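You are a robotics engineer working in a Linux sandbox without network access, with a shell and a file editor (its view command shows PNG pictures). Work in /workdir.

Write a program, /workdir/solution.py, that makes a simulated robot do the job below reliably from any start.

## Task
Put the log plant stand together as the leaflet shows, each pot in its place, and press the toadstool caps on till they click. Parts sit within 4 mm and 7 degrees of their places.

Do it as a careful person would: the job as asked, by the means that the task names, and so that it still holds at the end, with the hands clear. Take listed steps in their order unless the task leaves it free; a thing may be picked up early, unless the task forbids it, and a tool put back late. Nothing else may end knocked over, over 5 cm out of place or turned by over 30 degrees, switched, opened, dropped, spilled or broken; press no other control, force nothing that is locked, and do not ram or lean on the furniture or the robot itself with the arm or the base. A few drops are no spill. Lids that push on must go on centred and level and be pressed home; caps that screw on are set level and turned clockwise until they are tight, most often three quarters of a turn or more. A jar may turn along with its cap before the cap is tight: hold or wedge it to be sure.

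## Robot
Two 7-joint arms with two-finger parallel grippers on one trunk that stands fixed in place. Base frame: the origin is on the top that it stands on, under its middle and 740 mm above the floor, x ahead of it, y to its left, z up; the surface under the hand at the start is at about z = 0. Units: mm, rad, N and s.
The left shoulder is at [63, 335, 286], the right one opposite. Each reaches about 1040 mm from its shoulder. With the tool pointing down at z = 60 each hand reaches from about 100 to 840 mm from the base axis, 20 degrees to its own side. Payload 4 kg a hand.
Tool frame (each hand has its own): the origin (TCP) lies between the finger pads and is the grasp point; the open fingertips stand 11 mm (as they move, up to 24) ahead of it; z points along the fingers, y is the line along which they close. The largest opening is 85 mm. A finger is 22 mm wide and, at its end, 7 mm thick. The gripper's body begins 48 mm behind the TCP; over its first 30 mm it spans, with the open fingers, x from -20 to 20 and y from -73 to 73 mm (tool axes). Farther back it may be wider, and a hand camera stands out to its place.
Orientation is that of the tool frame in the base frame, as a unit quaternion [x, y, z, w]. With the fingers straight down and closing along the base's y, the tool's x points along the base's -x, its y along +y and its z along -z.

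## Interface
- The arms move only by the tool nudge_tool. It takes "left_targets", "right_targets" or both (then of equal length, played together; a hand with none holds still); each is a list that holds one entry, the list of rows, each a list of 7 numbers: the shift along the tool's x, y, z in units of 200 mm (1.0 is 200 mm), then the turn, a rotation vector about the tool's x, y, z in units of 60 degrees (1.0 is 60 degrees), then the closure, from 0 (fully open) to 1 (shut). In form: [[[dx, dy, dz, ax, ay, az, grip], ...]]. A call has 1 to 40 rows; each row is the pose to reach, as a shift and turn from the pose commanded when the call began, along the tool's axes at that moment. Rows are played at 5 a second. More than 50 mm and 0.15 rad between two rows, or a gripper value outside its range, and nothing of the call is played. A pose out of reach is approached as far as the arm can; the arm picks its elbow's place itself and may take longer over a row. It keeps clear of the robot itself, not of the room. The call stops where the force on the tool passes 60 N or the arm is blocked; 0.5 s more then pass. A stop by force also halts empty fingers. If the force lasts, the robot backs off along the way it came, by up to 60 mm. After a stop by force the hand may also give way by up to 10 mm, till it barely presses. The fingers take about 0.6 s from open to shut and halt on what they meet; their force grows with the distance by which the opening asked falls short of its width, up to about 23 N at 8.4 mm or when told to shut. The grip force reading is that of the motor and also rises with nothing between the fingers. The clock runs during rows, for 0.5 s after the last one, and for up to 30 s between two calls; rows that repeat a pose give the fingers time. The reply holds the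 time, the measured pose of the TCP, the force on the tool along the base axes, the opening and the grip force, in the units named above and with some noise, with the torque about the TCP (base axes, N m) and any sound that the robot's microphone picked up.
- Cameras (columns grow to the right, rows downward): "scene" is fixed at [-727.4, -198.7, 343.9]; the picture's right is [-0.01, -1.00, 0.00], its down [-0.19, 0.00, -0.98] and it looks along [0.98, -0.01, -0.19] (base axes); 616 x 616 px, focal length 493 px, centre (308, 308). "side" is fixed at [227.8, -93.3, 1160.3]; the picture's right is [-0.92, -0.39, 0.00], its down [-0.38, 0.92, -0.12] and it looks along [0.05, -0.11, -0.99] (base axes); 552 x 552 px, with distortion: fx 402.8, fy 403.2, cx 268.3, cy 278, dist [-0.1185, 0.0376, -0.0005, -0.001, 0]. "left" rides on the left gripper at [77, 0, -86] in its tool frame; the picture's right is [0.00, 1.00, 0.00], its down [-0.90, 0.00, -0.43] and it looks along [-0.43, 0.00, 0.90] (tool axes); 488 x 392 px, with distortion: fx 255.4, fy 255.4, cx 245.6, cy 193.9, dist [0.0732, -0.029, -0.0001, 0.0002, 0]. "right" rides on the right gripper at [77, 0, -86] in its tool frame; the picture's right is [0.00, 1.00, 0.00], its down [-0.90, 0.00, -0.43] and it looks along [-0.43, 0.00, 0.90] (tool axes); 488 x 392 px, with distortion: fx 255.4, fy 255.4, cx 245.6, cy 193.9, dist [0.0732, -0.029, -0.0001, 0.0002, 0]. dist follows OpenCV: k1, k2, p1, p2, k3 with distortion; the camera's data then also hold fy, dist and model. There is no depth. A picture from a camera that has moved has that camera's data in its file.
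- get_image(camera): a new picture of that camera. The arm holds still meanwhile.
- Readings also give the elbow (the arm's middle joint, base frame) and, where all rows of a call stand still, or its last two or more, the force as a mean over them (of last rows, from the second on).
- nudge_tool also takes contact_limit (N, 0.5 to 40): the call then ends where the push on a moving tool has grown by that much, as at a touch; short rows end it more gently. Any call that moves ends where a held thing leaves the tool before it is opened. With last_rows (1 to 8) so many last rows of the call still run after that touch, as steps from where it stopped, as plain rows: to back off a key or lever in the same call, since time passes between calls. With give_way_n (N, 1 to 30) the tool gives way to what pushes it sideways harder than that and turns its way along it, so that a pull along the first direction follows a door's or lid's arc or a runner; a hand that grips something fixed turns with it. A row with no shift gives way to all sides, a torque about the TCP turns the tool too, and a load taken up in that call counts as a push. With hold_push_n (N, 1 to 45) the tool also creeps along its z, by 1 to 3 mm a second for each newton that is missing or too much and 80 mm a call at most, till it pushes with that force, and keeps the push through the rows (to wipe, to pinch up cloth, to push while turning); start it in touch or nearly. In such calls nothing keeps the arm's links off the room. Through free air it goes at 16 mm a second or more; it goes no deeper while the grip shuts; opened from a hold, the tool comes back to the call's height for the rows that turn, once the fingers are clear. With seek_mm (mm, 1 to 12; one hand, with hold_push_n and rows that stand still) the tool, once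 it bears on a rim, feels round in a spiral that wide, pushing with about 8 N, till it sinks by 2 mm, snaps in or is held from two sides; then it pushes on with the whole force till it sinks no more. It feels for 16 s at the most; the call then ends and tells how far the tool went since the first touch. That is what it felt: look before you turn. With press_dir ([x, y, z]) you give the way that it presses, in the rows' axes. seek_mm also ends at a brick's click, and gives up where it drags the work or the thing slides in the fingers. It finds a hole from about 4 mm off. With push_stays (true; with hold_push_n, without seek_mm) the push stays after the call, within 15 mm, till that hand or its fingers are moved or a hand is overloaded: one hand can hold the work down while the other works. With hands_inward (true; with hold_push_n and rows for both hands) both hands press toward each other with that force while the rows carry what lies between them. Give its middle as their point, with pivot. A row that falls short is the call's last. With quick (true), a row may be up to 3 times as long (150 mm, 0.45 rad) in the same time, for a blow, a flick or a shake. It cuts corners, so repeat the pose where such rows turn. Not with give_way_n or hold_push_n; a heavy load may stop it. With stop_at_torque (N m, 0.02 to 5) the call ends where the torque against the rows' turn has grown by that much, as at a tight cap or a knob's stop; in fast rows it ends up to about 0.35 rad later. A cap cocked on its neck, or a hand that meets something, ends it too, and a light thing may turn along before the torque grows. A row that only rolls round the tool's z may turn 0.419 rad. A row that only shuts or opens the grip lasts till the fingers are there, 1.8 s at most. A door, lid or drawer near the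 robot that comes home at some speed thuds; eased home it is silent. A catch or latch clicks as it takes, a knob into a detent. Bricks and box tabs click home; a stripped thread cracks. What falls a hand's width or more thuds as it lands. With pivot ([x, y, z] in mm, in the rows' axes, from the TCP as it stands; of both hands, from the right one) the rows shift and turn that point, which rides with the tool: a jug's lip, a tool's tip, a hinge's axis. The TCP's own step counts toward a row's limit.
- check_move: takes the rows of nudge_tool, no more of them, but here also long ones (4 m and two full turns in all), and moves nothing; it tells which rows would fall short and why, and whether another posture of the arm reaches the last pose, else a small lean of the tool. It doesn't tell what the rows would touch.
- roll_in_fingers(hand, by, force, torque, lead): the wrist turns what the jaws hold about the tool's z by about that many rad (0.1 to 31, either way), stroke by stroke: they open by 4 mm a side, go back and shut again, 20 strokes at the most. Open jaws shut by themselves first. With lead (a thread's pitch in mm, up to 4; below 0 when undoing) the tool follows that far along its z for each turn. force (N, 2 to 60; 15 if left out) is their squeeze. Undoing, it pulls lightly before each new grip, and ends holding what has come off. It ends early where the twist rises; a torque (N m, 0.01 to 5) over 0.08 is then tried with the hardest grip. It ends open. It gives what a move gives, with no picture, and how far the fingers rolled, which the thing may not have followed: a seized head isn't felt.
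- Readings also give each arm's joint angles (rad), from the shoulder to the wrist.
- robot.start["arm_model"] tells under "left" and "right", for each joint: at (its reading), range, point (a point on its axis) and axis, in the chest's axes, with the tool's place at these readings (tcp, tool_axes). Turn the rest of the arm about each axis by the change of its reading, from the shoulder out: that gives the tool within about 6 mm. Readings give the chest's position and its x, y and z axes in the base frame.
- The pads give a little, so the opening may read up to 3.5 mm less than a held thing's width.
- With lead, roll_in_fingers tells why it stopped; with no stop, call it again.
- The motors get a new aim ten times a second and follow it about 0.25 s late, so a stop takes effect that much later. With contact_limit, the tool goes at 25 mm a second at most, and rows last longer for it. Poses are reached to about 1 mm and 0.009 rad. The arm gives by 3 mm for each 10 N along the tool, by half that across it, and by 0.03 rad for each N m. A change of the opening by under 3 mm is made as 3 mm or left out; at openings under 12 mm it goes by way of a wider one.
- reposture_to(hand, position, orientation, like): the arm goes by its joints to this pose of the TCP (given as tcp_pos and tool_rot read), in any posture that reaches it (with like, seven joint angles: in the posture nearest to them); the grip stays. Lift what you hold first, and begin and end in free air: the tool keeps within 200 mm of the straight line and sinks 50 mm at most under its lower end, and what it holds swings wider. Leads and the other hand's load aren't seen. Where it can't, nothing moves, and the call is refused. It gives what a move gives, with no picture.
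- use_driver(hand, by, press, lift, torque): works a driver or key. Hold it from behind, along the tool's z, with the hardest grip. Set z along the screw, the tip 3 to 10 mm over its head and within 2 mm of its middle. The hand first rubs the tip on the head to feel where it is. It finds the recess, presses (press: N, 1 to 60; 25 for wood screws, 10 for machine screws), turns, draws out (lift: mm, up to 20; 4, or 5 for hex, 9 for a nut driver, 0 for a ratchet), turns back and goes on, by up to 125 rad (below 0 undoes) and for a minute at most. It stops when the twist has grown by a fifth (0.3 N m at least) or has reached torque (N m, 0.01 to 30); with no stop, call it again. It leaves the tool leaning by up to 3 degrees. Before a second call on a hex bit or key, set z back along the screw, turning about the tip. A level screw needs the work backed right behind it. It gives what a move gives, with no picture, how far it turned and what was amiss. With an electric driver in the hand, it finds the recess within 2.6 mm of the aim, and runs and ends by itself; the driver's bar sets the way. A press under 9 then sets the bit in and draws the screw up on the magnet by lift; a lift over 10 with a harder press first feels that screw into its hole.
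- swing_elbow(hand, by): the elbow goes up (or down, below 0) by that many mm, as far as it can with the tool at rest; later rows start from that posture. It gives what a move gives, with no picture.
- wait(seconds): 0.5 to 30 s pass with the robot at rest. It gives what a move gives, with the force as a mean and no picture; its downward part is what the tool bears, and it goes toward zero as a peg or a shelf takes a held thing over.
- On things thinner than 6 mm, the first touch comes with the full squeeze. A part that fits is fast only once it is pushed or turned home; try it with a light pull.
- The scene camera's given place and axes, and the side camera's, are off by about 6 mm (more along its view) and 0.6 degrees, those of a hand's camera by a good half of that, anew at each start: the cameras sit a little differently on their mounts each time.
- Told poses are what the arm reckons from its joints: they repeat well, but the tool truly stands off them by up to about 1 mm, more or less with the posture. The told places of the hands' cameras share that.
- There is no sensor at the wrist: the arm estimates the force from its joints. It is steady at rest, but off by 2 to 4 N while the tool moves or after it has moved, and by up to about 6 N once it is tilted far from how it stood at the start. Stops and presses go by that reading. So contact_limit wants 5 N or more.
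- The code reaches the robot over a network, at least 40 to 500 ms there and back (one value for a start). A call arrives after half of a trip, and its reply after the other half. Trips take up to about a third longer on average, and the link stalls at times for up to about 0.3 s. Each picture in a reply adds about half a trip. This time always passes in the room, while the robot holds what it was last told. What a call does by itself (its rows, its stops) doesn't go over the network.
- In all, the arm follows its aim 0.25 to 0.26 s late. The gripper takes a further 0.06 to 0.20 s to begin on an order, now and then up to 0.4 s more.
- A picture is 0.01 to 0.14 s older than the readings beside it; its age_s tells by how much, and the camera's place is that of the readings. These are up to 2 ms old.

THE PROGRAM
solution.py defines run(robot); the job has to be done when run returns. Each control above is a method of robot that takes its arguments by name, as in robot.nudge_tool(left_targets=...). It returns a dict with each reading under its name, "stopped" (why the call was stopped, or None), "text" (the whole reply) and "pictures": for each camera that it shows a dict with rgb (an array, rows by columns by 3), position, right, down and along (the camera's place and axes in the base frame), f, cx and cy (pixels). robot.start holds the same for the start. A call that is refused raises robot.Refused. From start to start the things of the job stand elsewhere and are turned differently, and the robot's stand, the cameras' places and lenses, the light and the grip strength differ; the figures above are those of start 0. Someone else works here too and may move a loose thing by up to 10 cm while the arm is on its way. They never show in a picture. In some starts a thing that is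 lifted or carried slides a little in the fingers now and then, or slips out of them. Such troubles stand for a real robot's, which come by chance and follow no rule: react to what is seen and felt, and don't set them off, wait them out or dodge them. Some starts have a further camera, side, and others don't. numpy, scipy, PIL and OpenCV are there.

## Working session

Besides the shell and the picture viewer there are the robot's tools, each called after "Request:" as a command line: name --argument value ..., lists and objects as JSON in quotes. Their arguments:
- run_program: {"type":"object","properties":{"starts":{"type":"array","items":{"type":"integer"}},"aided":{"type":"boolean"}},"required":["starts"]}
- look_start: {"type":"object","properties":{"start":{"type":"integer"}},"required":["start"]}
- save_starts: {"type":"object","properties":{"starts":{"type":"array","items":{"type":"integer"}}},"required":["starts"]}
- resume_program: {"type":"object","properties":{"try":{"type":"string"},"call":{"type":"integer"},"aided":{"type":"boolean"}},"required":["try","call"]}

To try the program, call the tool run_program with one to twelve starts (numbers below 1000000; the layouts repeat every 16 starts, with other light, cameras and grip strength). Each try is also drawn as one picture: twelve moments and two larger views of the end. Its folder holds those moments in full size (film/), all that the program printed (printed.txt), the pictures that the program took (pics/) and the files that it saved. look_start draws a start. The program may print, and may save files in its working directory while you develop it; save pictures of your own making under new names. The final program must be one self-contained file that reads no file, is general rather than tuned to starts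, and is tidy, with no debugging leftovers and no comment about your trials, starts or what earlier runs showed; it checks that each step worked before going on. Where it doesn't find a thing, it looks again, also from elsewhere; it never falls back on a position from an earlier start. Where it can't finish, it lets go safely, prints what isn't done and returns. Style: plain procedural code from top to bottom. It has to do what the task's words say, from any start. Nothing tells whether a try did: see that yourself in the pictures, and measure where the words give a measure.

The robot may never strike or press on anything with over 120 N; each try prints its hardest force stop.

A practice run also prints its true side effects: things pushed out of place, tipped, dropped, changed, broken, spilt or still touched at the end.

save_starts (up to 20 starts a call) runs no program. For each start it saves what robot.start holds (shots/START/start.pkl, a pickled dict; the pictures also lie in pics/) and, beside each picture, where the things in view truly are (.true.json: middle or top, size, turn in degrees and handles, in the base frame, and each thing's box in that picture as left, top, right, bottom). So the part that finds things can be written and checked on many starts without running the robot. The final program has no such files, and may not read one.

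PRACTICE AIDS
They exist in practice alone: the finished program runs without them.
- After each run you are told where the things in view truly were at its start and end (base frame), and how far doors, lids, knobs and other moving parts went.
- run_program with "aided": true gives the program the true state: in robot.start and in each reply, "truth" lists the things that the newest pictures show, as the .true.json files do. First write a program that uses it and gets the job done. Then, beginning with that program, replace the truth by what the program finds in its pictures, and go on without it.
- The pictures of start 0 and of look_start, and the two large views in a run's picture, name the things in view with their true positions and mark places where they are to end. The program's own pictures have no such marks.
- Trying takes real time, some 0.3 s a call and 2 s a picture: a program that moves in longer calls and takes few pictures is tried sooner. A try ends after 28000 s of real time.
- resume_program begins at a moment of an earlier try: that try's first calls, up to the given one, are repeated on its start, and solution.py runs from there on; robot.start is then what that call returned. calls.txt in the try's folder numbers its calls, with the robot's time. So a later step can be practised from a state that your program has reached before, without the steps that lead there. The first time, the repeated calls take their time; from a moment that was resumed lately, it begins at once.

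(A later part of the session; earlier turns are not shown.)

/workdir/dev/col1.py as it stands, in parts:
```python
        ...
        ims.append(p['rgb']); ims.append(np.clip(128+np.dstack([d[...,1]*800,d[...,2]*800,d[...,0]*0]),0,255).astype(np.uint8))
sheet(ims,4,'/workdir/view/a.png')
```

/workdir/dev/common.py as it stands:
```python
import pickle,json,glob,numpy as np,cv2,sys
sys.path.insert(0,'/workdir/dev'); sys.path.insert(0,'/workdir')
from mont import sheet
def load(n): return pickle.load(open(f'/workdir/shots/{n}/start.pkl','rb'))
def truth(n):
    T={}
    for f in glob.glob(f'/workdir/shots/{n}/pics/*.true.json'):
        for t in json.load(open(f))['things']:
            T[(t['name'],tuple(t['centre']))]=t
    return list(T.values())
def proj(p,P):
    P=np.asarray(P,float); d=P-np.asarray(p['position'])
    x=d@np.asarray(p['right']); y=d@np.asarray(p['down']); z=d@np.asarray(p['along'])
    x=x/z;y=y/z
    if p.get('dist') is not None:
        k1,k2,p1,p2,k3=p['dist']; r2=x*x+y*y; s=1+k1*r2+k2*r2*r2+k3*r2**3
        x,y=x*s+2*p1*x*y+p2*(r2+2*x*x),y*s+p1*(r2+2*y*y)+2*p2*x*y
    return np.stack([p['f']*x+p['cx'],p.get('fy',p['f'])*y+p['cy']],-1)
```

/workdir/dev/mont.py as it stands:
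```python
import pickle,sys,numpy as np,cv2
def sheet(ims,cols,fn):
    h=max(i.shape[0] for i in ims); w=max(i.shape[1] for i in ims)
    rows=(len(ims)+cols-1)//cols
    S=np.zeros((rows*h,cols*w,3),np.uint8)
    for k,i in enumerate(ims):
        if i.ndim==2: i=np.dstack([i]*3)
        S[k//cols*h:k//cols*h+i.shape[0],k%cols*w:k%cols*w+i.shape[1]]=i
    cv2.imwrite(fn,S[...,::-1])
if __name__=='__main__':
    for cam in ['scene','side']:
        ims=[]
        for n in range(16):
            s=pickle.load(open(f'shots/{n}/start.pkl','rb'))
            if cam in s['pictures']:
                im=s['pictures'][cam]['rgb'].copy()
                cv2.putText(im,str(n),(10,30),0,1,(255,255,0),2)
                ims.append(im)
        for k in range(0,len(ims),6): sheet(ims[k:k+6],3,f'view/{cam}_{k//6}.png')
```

Request:
run_program --starts '[2]' --aided true

```text
start 2: the program crashed; ended at 61 s after 53 calls; force stops 0; side effects: none; picture: runs/007_start2/film.png
truly, at the start (base frame, mm): trunk slab middle [299.0, -151.0, 22.0], turned -42.0 degrees; tall log middle [180.0, 169.0, 60.0], turned 109.0 degrees; log saucer middle [299.0, -392.0, 11.0], turned -98.0 degrees; orange pot middle [614.0, -148.0, 25.0], turned 164.0 degrees; medium log middle [78.0, 203.0, 42.0], turned -113.0 degrees; log saucer middle [479.0, -237.0, 11.0], turned -132.0 degrees; white pot middle [725.0, -217.0, 25.0], turned -168.0 degrees; short log middle [55.0, 74.0, 25.0], turned -157.0 degrees; log saucer middle [461.0, -389.0, 11.0], turned -99.0 degrees; blue pot middle [609.0, -368.0, 25.0], turned 151.0 degrees; toadstool stalk middle [183.0, 40.0, 22.0], turned -47.0 degrees; toadstool stalk middle [451.0, -70.0, 22.0], turned -138.0 degrees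; toadstool cap middle [221.0, -315.0, 10.0], turned -88.0 degrees; toadstool cap middle [116.0, -188.0, 10.0], turned 138.0 degrees; plant stand leaflet middle [472.0, 123.0, 133.0], turned -44.0 degrees
truly, at the end (base frame, mm): trunk slab middle [299.0, -151.0, 22.0], turned -42.0 degrees; tall log middle [180.0, 169.0, 60.0], turned 109.0 degrees; log saucer middle [299.0, -392.0, 11.0], turned -98.0 degrees; orange pot middle [614.0, -148.0, 25.0], turned 164.0 degrees; medium log middle [78.0, 203.0, 42.0], turned -113.0 degrees; log saucer middle [479.0, -237.0, 11.0], turned -132.0 degrees; white pot middle [725.0, -217.0, 25.0], turned -168.0 degrees; short log middle [55.0, 74.0, 25.0], turned -157.0 degrees; log saucer middle [461.0, -389.0, 11.0], turned -99.0 degrees; blue pot middle [609.0, -368.0, 25.0], turned 151.0 degrees; toadstool stalk middle [321.0, -231.0, 49.0], turned -48.0 degrees; toadstool stalk middle [218.0, -113.0, 49.0], turned -168.0 degrees; toadstool cap middle [222.0, -317.0, 10.0], turned -88.0 degrees; toadstool cap middle [230.0, -273.0, 15.0], turned -96.0 degrees; plant stand leaflet middle [472.0, 123.0, 133.0], turned -44.0 degrees
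ol went since the first touch: [-3.5, 2.0, -12.1]', 'stopped in row 11 (left hand): it sank and bears again, or is held from two sides; the commanded pose is now the measured one']
after seek [-3.   1.7 -0.1]
  37 nudge l 41.3 [321.5, -230.3, 53.6] F [-1.1, 0.9, 0.1] T [0.1, -0.1, -0.11] gap 38.0 0.0   
  38 nudge l 42.5 [324.8, -232.4, 143.6] F [-0.2, 1.4, -0.6] T [-0.27, -0.09, 0.14] gap 38.0 0.0   
RESULT stalk [ 324.5 -231.8   27. ] [([321.0, -231.0, 49.0], 0, [27.0, 71.0])] [ 299.         -151.           -0.73303829]
STEP cap left left -15.0 3.4 0.6
  40 repos r 44.0 [400.4, -443.3, 293.7] F [-0.6, 0.0, -0.3] T [0.01, -0.01, -0.02] gap 85.1 0.0 0.0  
  41 repos l 46.3 [270.4, -228.5, 135.3] F [-0.4, 2.0, -0.4] T [-0.34, -0.13, 0.07] gap 38.0 0.1 0.03  
  42 repos l 48.5 [217.8, -220.0, 127.3] F [1.1, 1.2, -0.9] T [-0.03, 0.06, 0.14] gap 38.0 0.1 0.01  
  43 repos l 50.8 [167.2, -206.1, 122.0] F [1.1, 1.6, -1.2] T [-0.32, 0.19, 0.13] gap 38.0 0.0 0.02  
  44 repos l 53.0 [120.6, -187.5, 117.6] F [1.0, 0.8, 0.4] T [-0.19, 0.08, -0.04] gap 38.0 0.0 0.01  
  45 nudge l 54.0 [120.8, -187.8, 117.1] F [0.8, 1.3, 0.2] T [-0.06, 0.1, -0.11] gap 55.9 0.0   
  47 nudge l 54.8 [120.8, -187.8, 117.1] F [0.8, 1.4, 0.2] T [-0.07, 0.1, -0.12] gap 55.9 0.1   
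  48 nudge l 55.8 [120.3, -187.8, 42.0] F [0.3, 1.7, -1.6] T [-0.31, 0.05, 0.15] gap 55.9 0.1   
  49 nudge l 56.8 [120.3, -188.1, 27.0] F [-0.1, 2.3, 1.5] T [-0.48, -0.12, 0.05] gap 55.9 0.0   
  51 nudge l 58.5 [120.3, -188.0, 27.0] F [-0.2, 2.3, 1.7] T [-0.48, -0.12, 0.06] gap 38.0 32.0   
  52 nudge l 59.6 [120.1, -187.4, 117.4] F [1.8, 2.0, -1.9] T [-0.33, 0.25, 0.0] gap 38.0 31.6   
  53 repos l 61.0 [192.5, -145.1, 158.2] F [2.7, 2.0, 1.1] T [-0.33, 0.1, 0.24] gap 0.0 25.3 0.09  ['stopped (left hand): the held thing left the tool; the commanded pose is now the measured one']
Traceback (most recent call last):
  File "solution.py", line 633, in run
    make_way(job,arm,[put.tops[i],put.bottoms[i]]); travel(job,arm,put.tops[i])
                                                    ~~~~~~^^^^^^^^^^^^^^^^^^^^^
  File "solution.py", line 416, in travel
    raise Setback(reply["stopped"])
<run_path>.Setback: stopped (left hand): the held thing left the tool; the commanded pose is now the measured one
```

```bash
cd /workdir; grep -v '^$' runs/007_start2/printed.txt | grep -v repos | head -34 | sed -e 's/ T \[[^]]*\]//' | cut -c1-420; python3 - <<'E'
import sys; sys.path.insert(0,'dev')
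from common import *
L=pickle.load(open('runs/007_start2/log.pkl','rb'))
ims=[]
for i,l in enumerate(L):
    im=l['pic']['rgb'].copy(); cv2.putText(im,f"{i} {l['tag']}",(2,16),0,.6,(255,255,0),1); ims.append(im)
sheet(ims[1:6]+[ims[9]],3,'view/a.png')
E
```

```text
STEP stalk left left 0.0 2.2 0.5
  3 nudge l 5.3 [450.8, -69.6, 116.9] F [-0.4, 0.8, -0.1] gap 38.4 0.1   
  5 nudge l 6.2 [450.8, -69.6, 116.9] F [-0.5, 0.6, 0.0] gap 38.4 0.1   
  6 nudge l 7.1 [451.0, -70.2, 41.8] F [0.0, 1.9, -0.2] gap 38.4 0.1   
  7 nudge l 8.1 [450.7, -69.9, 26.7] F [-0.8, 1.8, 0.6] gap 38.4 0.1   
  9 nudge l 9.1 [450.7, -69.8, 26.6] F [-0.9, 1.8, 0.7] gap 21.3 32.2   
  10 nudge l 10.2 [450.7, -70.0, 117.1] F [0.2, 0.2, -2.4] gap 21.3 31.7   
in hand truly [(array([ 0.3, -0.2,  4.2]), 0)] planned [-0.1 -0.4  4.6]
  13 nudge l 13.1 [220.0, -113.2, 75.4] F [0.3, 1.2, -0.7] gap 21.3 31.6   
  15 nudge l 15.2 [218.5, -112.9, 53.6] F [0.3, 1.1, 1.3] gap 21.3 32.2  {'contact_limit': 6} ["stopped in row 7 (left hand): the force on the tool changed by as much as was asked; the commanded pose now lies on the row's line, as far along as the tool got"]
first touch above seat [-1.2  0.1  0. ]
  17 nudge l 16.6 [219.6, -113.2, 53.5] F [0.4, 0.8, 0.2] gap 38.0 0.0   
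  18 nudge l 17.9 [220.3, -112.9, 144.0] F [-0.1, 0.1, -1.5] gap 38.0 0.0   
RESULT stalk [ 219.8 -113.4   27. ] [([218.0, -113.0, 49.0], 0, [27.0, 71.0])] [ 299.         -151.           -0.73303829]
STEP stalk right left 0.0 3.7 0.3
  21 nudge l 21.8 [183.2, 40.0, 117.0] F [0.0, -0.1, -0.4] gap 38.0 0.0   
  23 nudge l 22.7 [183.2, 40.0, 117.0] F [0.0, 0.0, -0.4] gap 38.0 0.0   
  24 nudge l 23.6 [183.0, 40.4, 41.4] F [0.5, 1.2, 0.0] gap 38.0 0.1   
  25 nudge l 24.6 [182.9, 40.0, 26.8] F [-0.6, 1.0, 0.7] gap 38.0 0.0   
  27 nudge l 25.8 [183.0, 39.9, 26.7] F [-0.5, 1.1, 0.8] gap 20.9 32.6   
  28 nudge l 26.9 [182.6, 39.9, 117.9] F [0.2, 0.7, -1.7] gap 20.9 31.8   
in hand truly [(array([-0.5,  0.1,  4.5]), 0)] planned [-0.1  0.1  4.7]
  32 nudge l 32.5 [325.1, -232.2, 76.2] F [-0.4, 1.4, 0.0] gap 20.9 31.8   
  34 nudge l 34.1 [325.0, -231.9, 65.6] F [0.0, 2.4, 1.6] gap 20.9 31.8  {'contact_limit': 6} ["stopped in row 5 (left hand): the force on the tool changed by as much as was asked; the commanded pose now lies on the row's line, as far along as the tool got"]
first touch above seat [ 0.5  0.  11.9]
  35 nudge l 39.7 [321.5, -230.2, 53.6] F [-1.2, 1.2, 0.6] gap 20.9 31.9  {'hold_push_n': 10, 'seek_mm': 4, 'press_dir': [0.0009990410007227532, -0.0017338066265048181, 0.9999979979138263]} ['the left tool went since the first touch: [-3.5, 2.0, -12.1]', 'stopped in row 11 (left hand): it sank and bears again, or is held from two sides; the commanded pose is now the measured one']
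after seek [-3.   1.7 -0.1]
  37 nudge l 41.3 [321.5, -230.3, 53.6] F [-1.1, 0.9, 0.1] gap 38.0 0.0   
  38 nudge l 42.5 [324.8, -232.4, 143.6] F [-0.2, 1.4, -0.6] gap 38.0 0.0   
RESULT stalk [ 324.5 -231.8   27. ] [([321.0, -231.0, 49.0], 0, [27.0, 71.0])] [ 299.         -151.           -0.73303829]
STEP cap left left -15.0 3.4 0.6
  45 nudge l 54.0 [120.8, -187.8, 117.1] F [0.8, 1.3, 0.2] gap 55.9 0.0   
  47 nudge l 54.8 [120.8, -187.8, 117.1] F [0.8, 1.4, 0.2] gap 55.9 0.1   
  48 nudge l 55.8 [120.3, -187.8, 42.0] F [0.3, 1.7, -1.6] gap 55.9 0.1   
```

View /workdir/view/a.png

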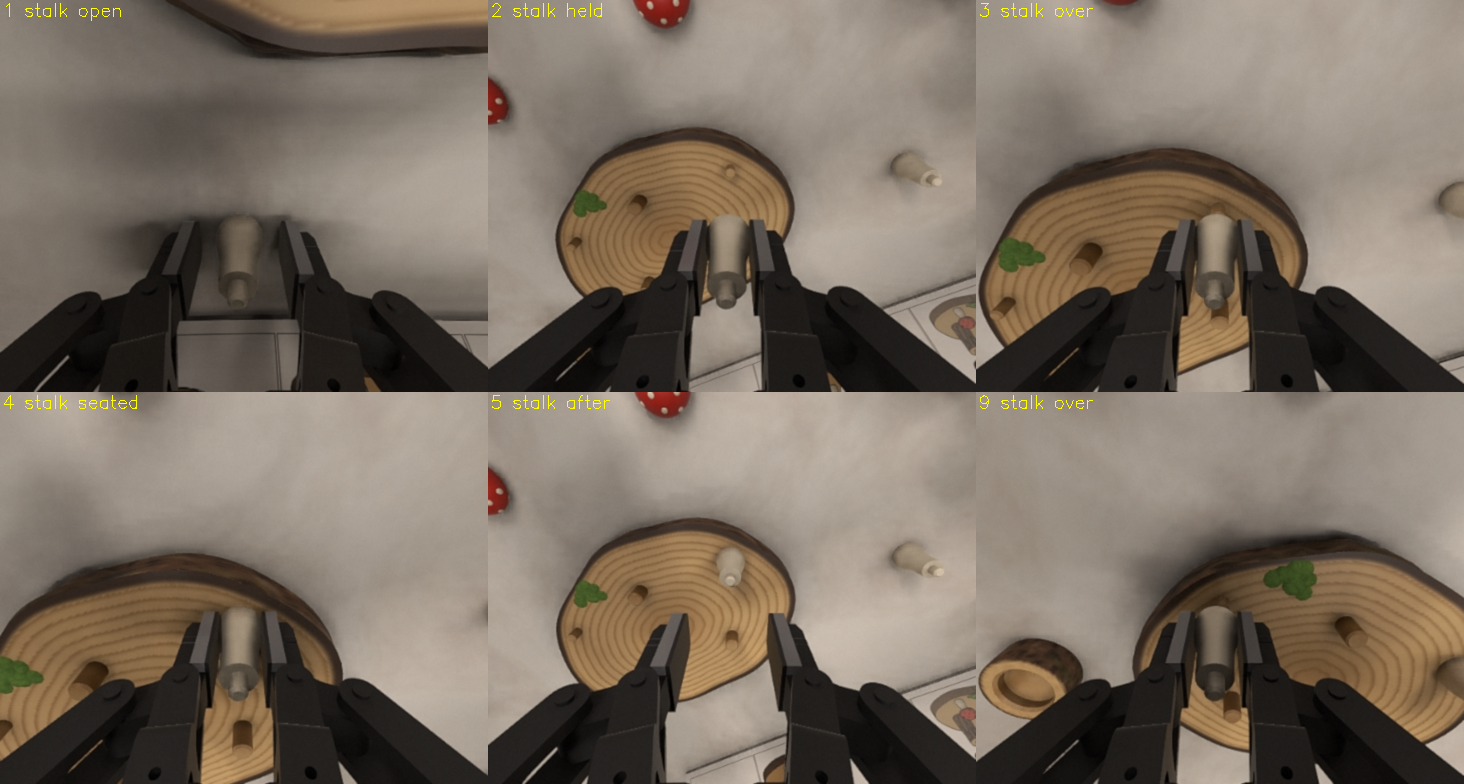

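```bash
cd /workdir
ls runs/007_start2/film; python3 - <<'E'
import sys; sys.path.insert(0,'dev')
from common import *
L=pickle.load(open('runs/007_start2/log.pkl','rb'))
f=cv2.imread('runs/007_start2/film.png')[...,::-1]; print(f.shape)
sheet([L[-1]['pic']['rgb'],f[600:,100:588],f[600:,700:1230]],3,'view/a.png')
E
```

```text
00_0s.png
01_5s.png
02_12s.png
03_18s.png
04_24s.png
05_29s.png
06_29s.png
07_40s.png
08_46s.png
09_53s.png
10_59s.png
11_61s.png
(1000, 1280, 3)
```

View /workdir/view/a.png

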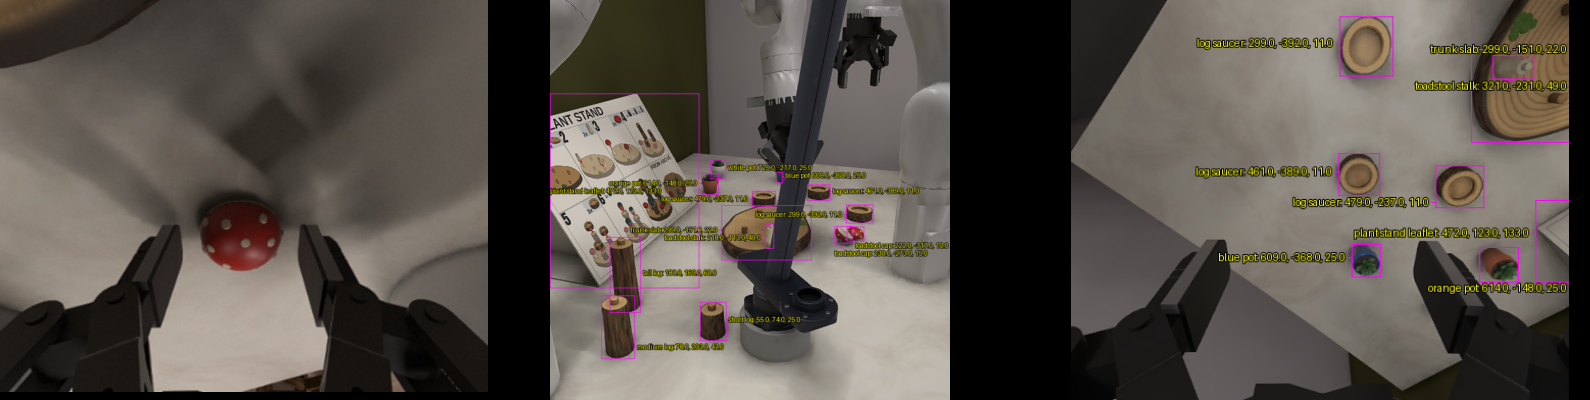

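```bash
cd /workdir && ls -la . src dev runs && cat src/p0_head.py
```

```text
.:
total 72
drwxr-xr-x  9 agent agent  4096 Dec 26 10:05 .
drwxr-xr-x 22 root  root   4096 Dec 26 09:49 ..
drwxr-xr-x  2 agent agent  4096 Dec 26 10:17 dev
drwxr-xr-x  2 agent agent  4096 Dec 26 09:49 pics
drwxr-xr-x  8 agent agent  4096 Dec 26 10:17 runs
drwxr-xr-x 18 agent agent  4096 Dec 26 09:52 shots
-rw-r--r--  1 agent agent 31895 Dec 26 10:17 solution.py
drwxr-xr-x  2 agent agent  4096 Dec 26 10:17 src
drwxr-xr-x  3 agent agent  4096 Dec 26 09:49 start0
drwxr-xr-x  2 agent agent  4096 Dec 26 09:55 view

dev:
total 84
drwxr-xr-x 2 agent agent 4096 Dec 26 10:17 .
drwxr-xr-x 9 agent agent 4096 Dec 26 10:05 ..
-rw-r--r-- 1 agent agent 2442 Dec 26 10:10 aid.py
-rw-r--r-- 1 agent agent 1109 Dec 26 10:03 cal1.py
-rw-r--r-- 1 agent agent  256 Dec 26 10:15 cal10.npy
-rw-r--r-- 1 agent agent 1851 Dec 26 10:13 cal2.py
-rw-r--r-- 1 agent agent  500 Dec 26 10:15 cal3.py
-rw-r--r-- 1 agent agent 1035 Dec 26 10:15 cal4.py
-rw-r--r-- 1 agent agent 1190 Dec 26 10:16 col1.py
-rw-r--r-- 1 agent agent  838 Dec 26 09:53 common.py
-rw-r--r-- 1 agent agent  639 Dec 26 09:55 e1.py
-rw-r--r-- 1 agent agent 1420 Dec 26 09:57 e2.py
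-rw-r--r-- 1 agent agent 1681 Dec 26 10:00 e3.py
-rw-r--r-- 1 agent agent 1569 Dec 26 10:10 e4.py
-rw-r--r-- 1 agent agent 3602 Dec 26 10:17 e5.py
-rw-r--r-- 1 agent agent 1801 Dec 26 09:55 exlib.py
-rw-r--r-- 1 agent agent 2211 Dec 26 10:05 feas.py
-rw-r--r-- 1 agent agent 1557 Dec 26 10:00 kin.py
-rw-r--r-- 1 agent agent  808 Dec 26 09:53 mont.py
-rw-r--r-- 1 agent agent 1124 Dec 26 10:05 world.py
-rw-r--r-- 1 agent agent 3358 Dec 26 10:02 xl.py

runs:
total 32
drwxr-xr-x 8 agent agent 4096 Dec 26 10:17 .
drwxr-xr-x 9 agent agent 4096 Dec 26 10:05 ..
drwxr-xr-x 4 agent agent 4096 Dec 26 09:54 002_start0
drwxr-xr-x 4 agent agent 4096 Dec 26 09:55 003_start0
drwxr-xr-x 4 agent agent 4096 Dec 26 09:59 004_start0
drwxr-xr-x 4 agent agent 4096 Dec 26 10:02 005_start1
drwxr-xr-x 4 agent agent 4096 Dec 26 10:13 006_start10
drwxr-xr-x 4 agent agent 4096 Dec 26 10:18 007_start2

src:
total 36
drwxr-xr-x 2 agent agent  4096 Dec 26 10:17 .
drwxr-xr-x 9 agent agent  4096 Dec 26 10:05 ..
-rw-r--r-- 1 agent agent  3026 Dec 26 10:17 p0_head.py
-rw-r--r-- 1 agent agent 11238 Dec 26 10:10 p1_arm.py
-rw-r--r-- 1 agent agent  7518 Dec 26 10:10 p2_move.py
-rw-r--r-- 1 agent agent  4069 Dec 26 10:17 p4_plan.py
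"""Puts the log plant stand together as its leaflet shows.

The hand cameras find the leaflet, the slab and the loose parts. Each part is then fetched by the hand that
reaches it best, measured in the fingers, felt onto its peg, pressed home and checked. Units: mm, rad, N.
"""
from types import SimpleNamespace

import cv2
import numpy as np
from scipy.optimize import least_squares
from scipy.sparse.csgraph import dijkstra
from scipy.spatial.transform import Rotation

HANDS = ("left", "right")
UP = np.array([0.0, 0.0, 1.0])

# The kit. radius and height bound a part, width is what the jaws read on it, and grip is how high above
# its foot the fingertips end.
SHAPES = {
    "stalk": dict(radius=11, height=44, width=20, grip=3),
    "cap": dict(radius=19.5, height=20, width=37.5, grip=2),
    "short log": dict(radius=18.5, height=49, width=35, grip=14),
    "medium log": dict(radius=18.5, height=84, width=35, grip=45),
    "tall log": dict(radius=18.5, height=119, width=35, grip=80),
    "saucer": dict(radius=29.5, height=22, width=57, grip=3),
    "blue pot": dict(radius=22.5, height=50, width=44, grip=22),
    "white pot": dict(radius=22.5, height=50, width=44, grip=22),
    "orange pot": dict(radius=22.5, height=50, width=44, grip=22),
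}
SLAB_TOP = 27.0
PEGS = {"left": (-84, -25), "right": (73, -43), "short": (-3, -43), "medium": (51, 32), "tall": (-43, 39)}

# The leaflet's steps in their order: the part, the peg over which it goes, and its foot's height there.
STEPS = [
    ("stalk", "left", 27), ("stalk", "right", 27),
    ("cap", "left", 63), ("cap", "right", 63),
    ("short log", "short", 27), ("medium log", "medium", 27), ("tall log", "tall", 27),
    ("saucer", "short", 67), ("saucer", "medium", 102), ("saucer", "tall", 137),
    ("blue pot", "short", 81), ("white pot", "medium", 116), ("orange pot", "tall", 151),
]


# ---------------------------------------------------------------- geometry

def unit(v):
    return v / np.maximum(np.linalg.norm(v, axis=-1, keepdims=True), 1e-9)


def about_z(angle):
    return Rotation.from_rotvec(np.multiply.outer(angle, UP)).as_matrix()


def tool_down(yaw, tilt=0.0):
    """The tool's axes, fingers down, turned by yaw and leant by tilt about the line of closing."""
    lean = Rotation.from_rotvec(np.multiply.outer(tilt, [0.0, 1.0, 0.0])).as_matrix()
    return about_z(yaw) @ np.diag([-1.0, 1.0, -1.0]) @ lean


def on_table(pose, xy, z=0.0):
    """Points given in the frame of a thing that stands at pose (x, y, yaw), in the base frame."""
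    xy = np.asarray(xy, float)
    c, s = np.cos(pose[2]), np.sin(pose[2])
    x, y = pose[0] + c * xy[..., 0] - s * xy[..., 1], pose[1] + s * xy[..., 0] + c * xy[..., 1]
    return np.stack([x, y, np.broadcast_to(z, x.shape)], -1)


def in_frame(pose, points):
    return (points - [pose[0], pose[1], 0.0]) @ about_z(pose[2])


def tip_ahead(gap):
    """How far the fingertips stand ahead of the TCP at this opening."""
    return min(24.0, 11 + np.sqrt(57.15 ** 2 - (gap / 2 - 5) ** 2) - 43.1)
```

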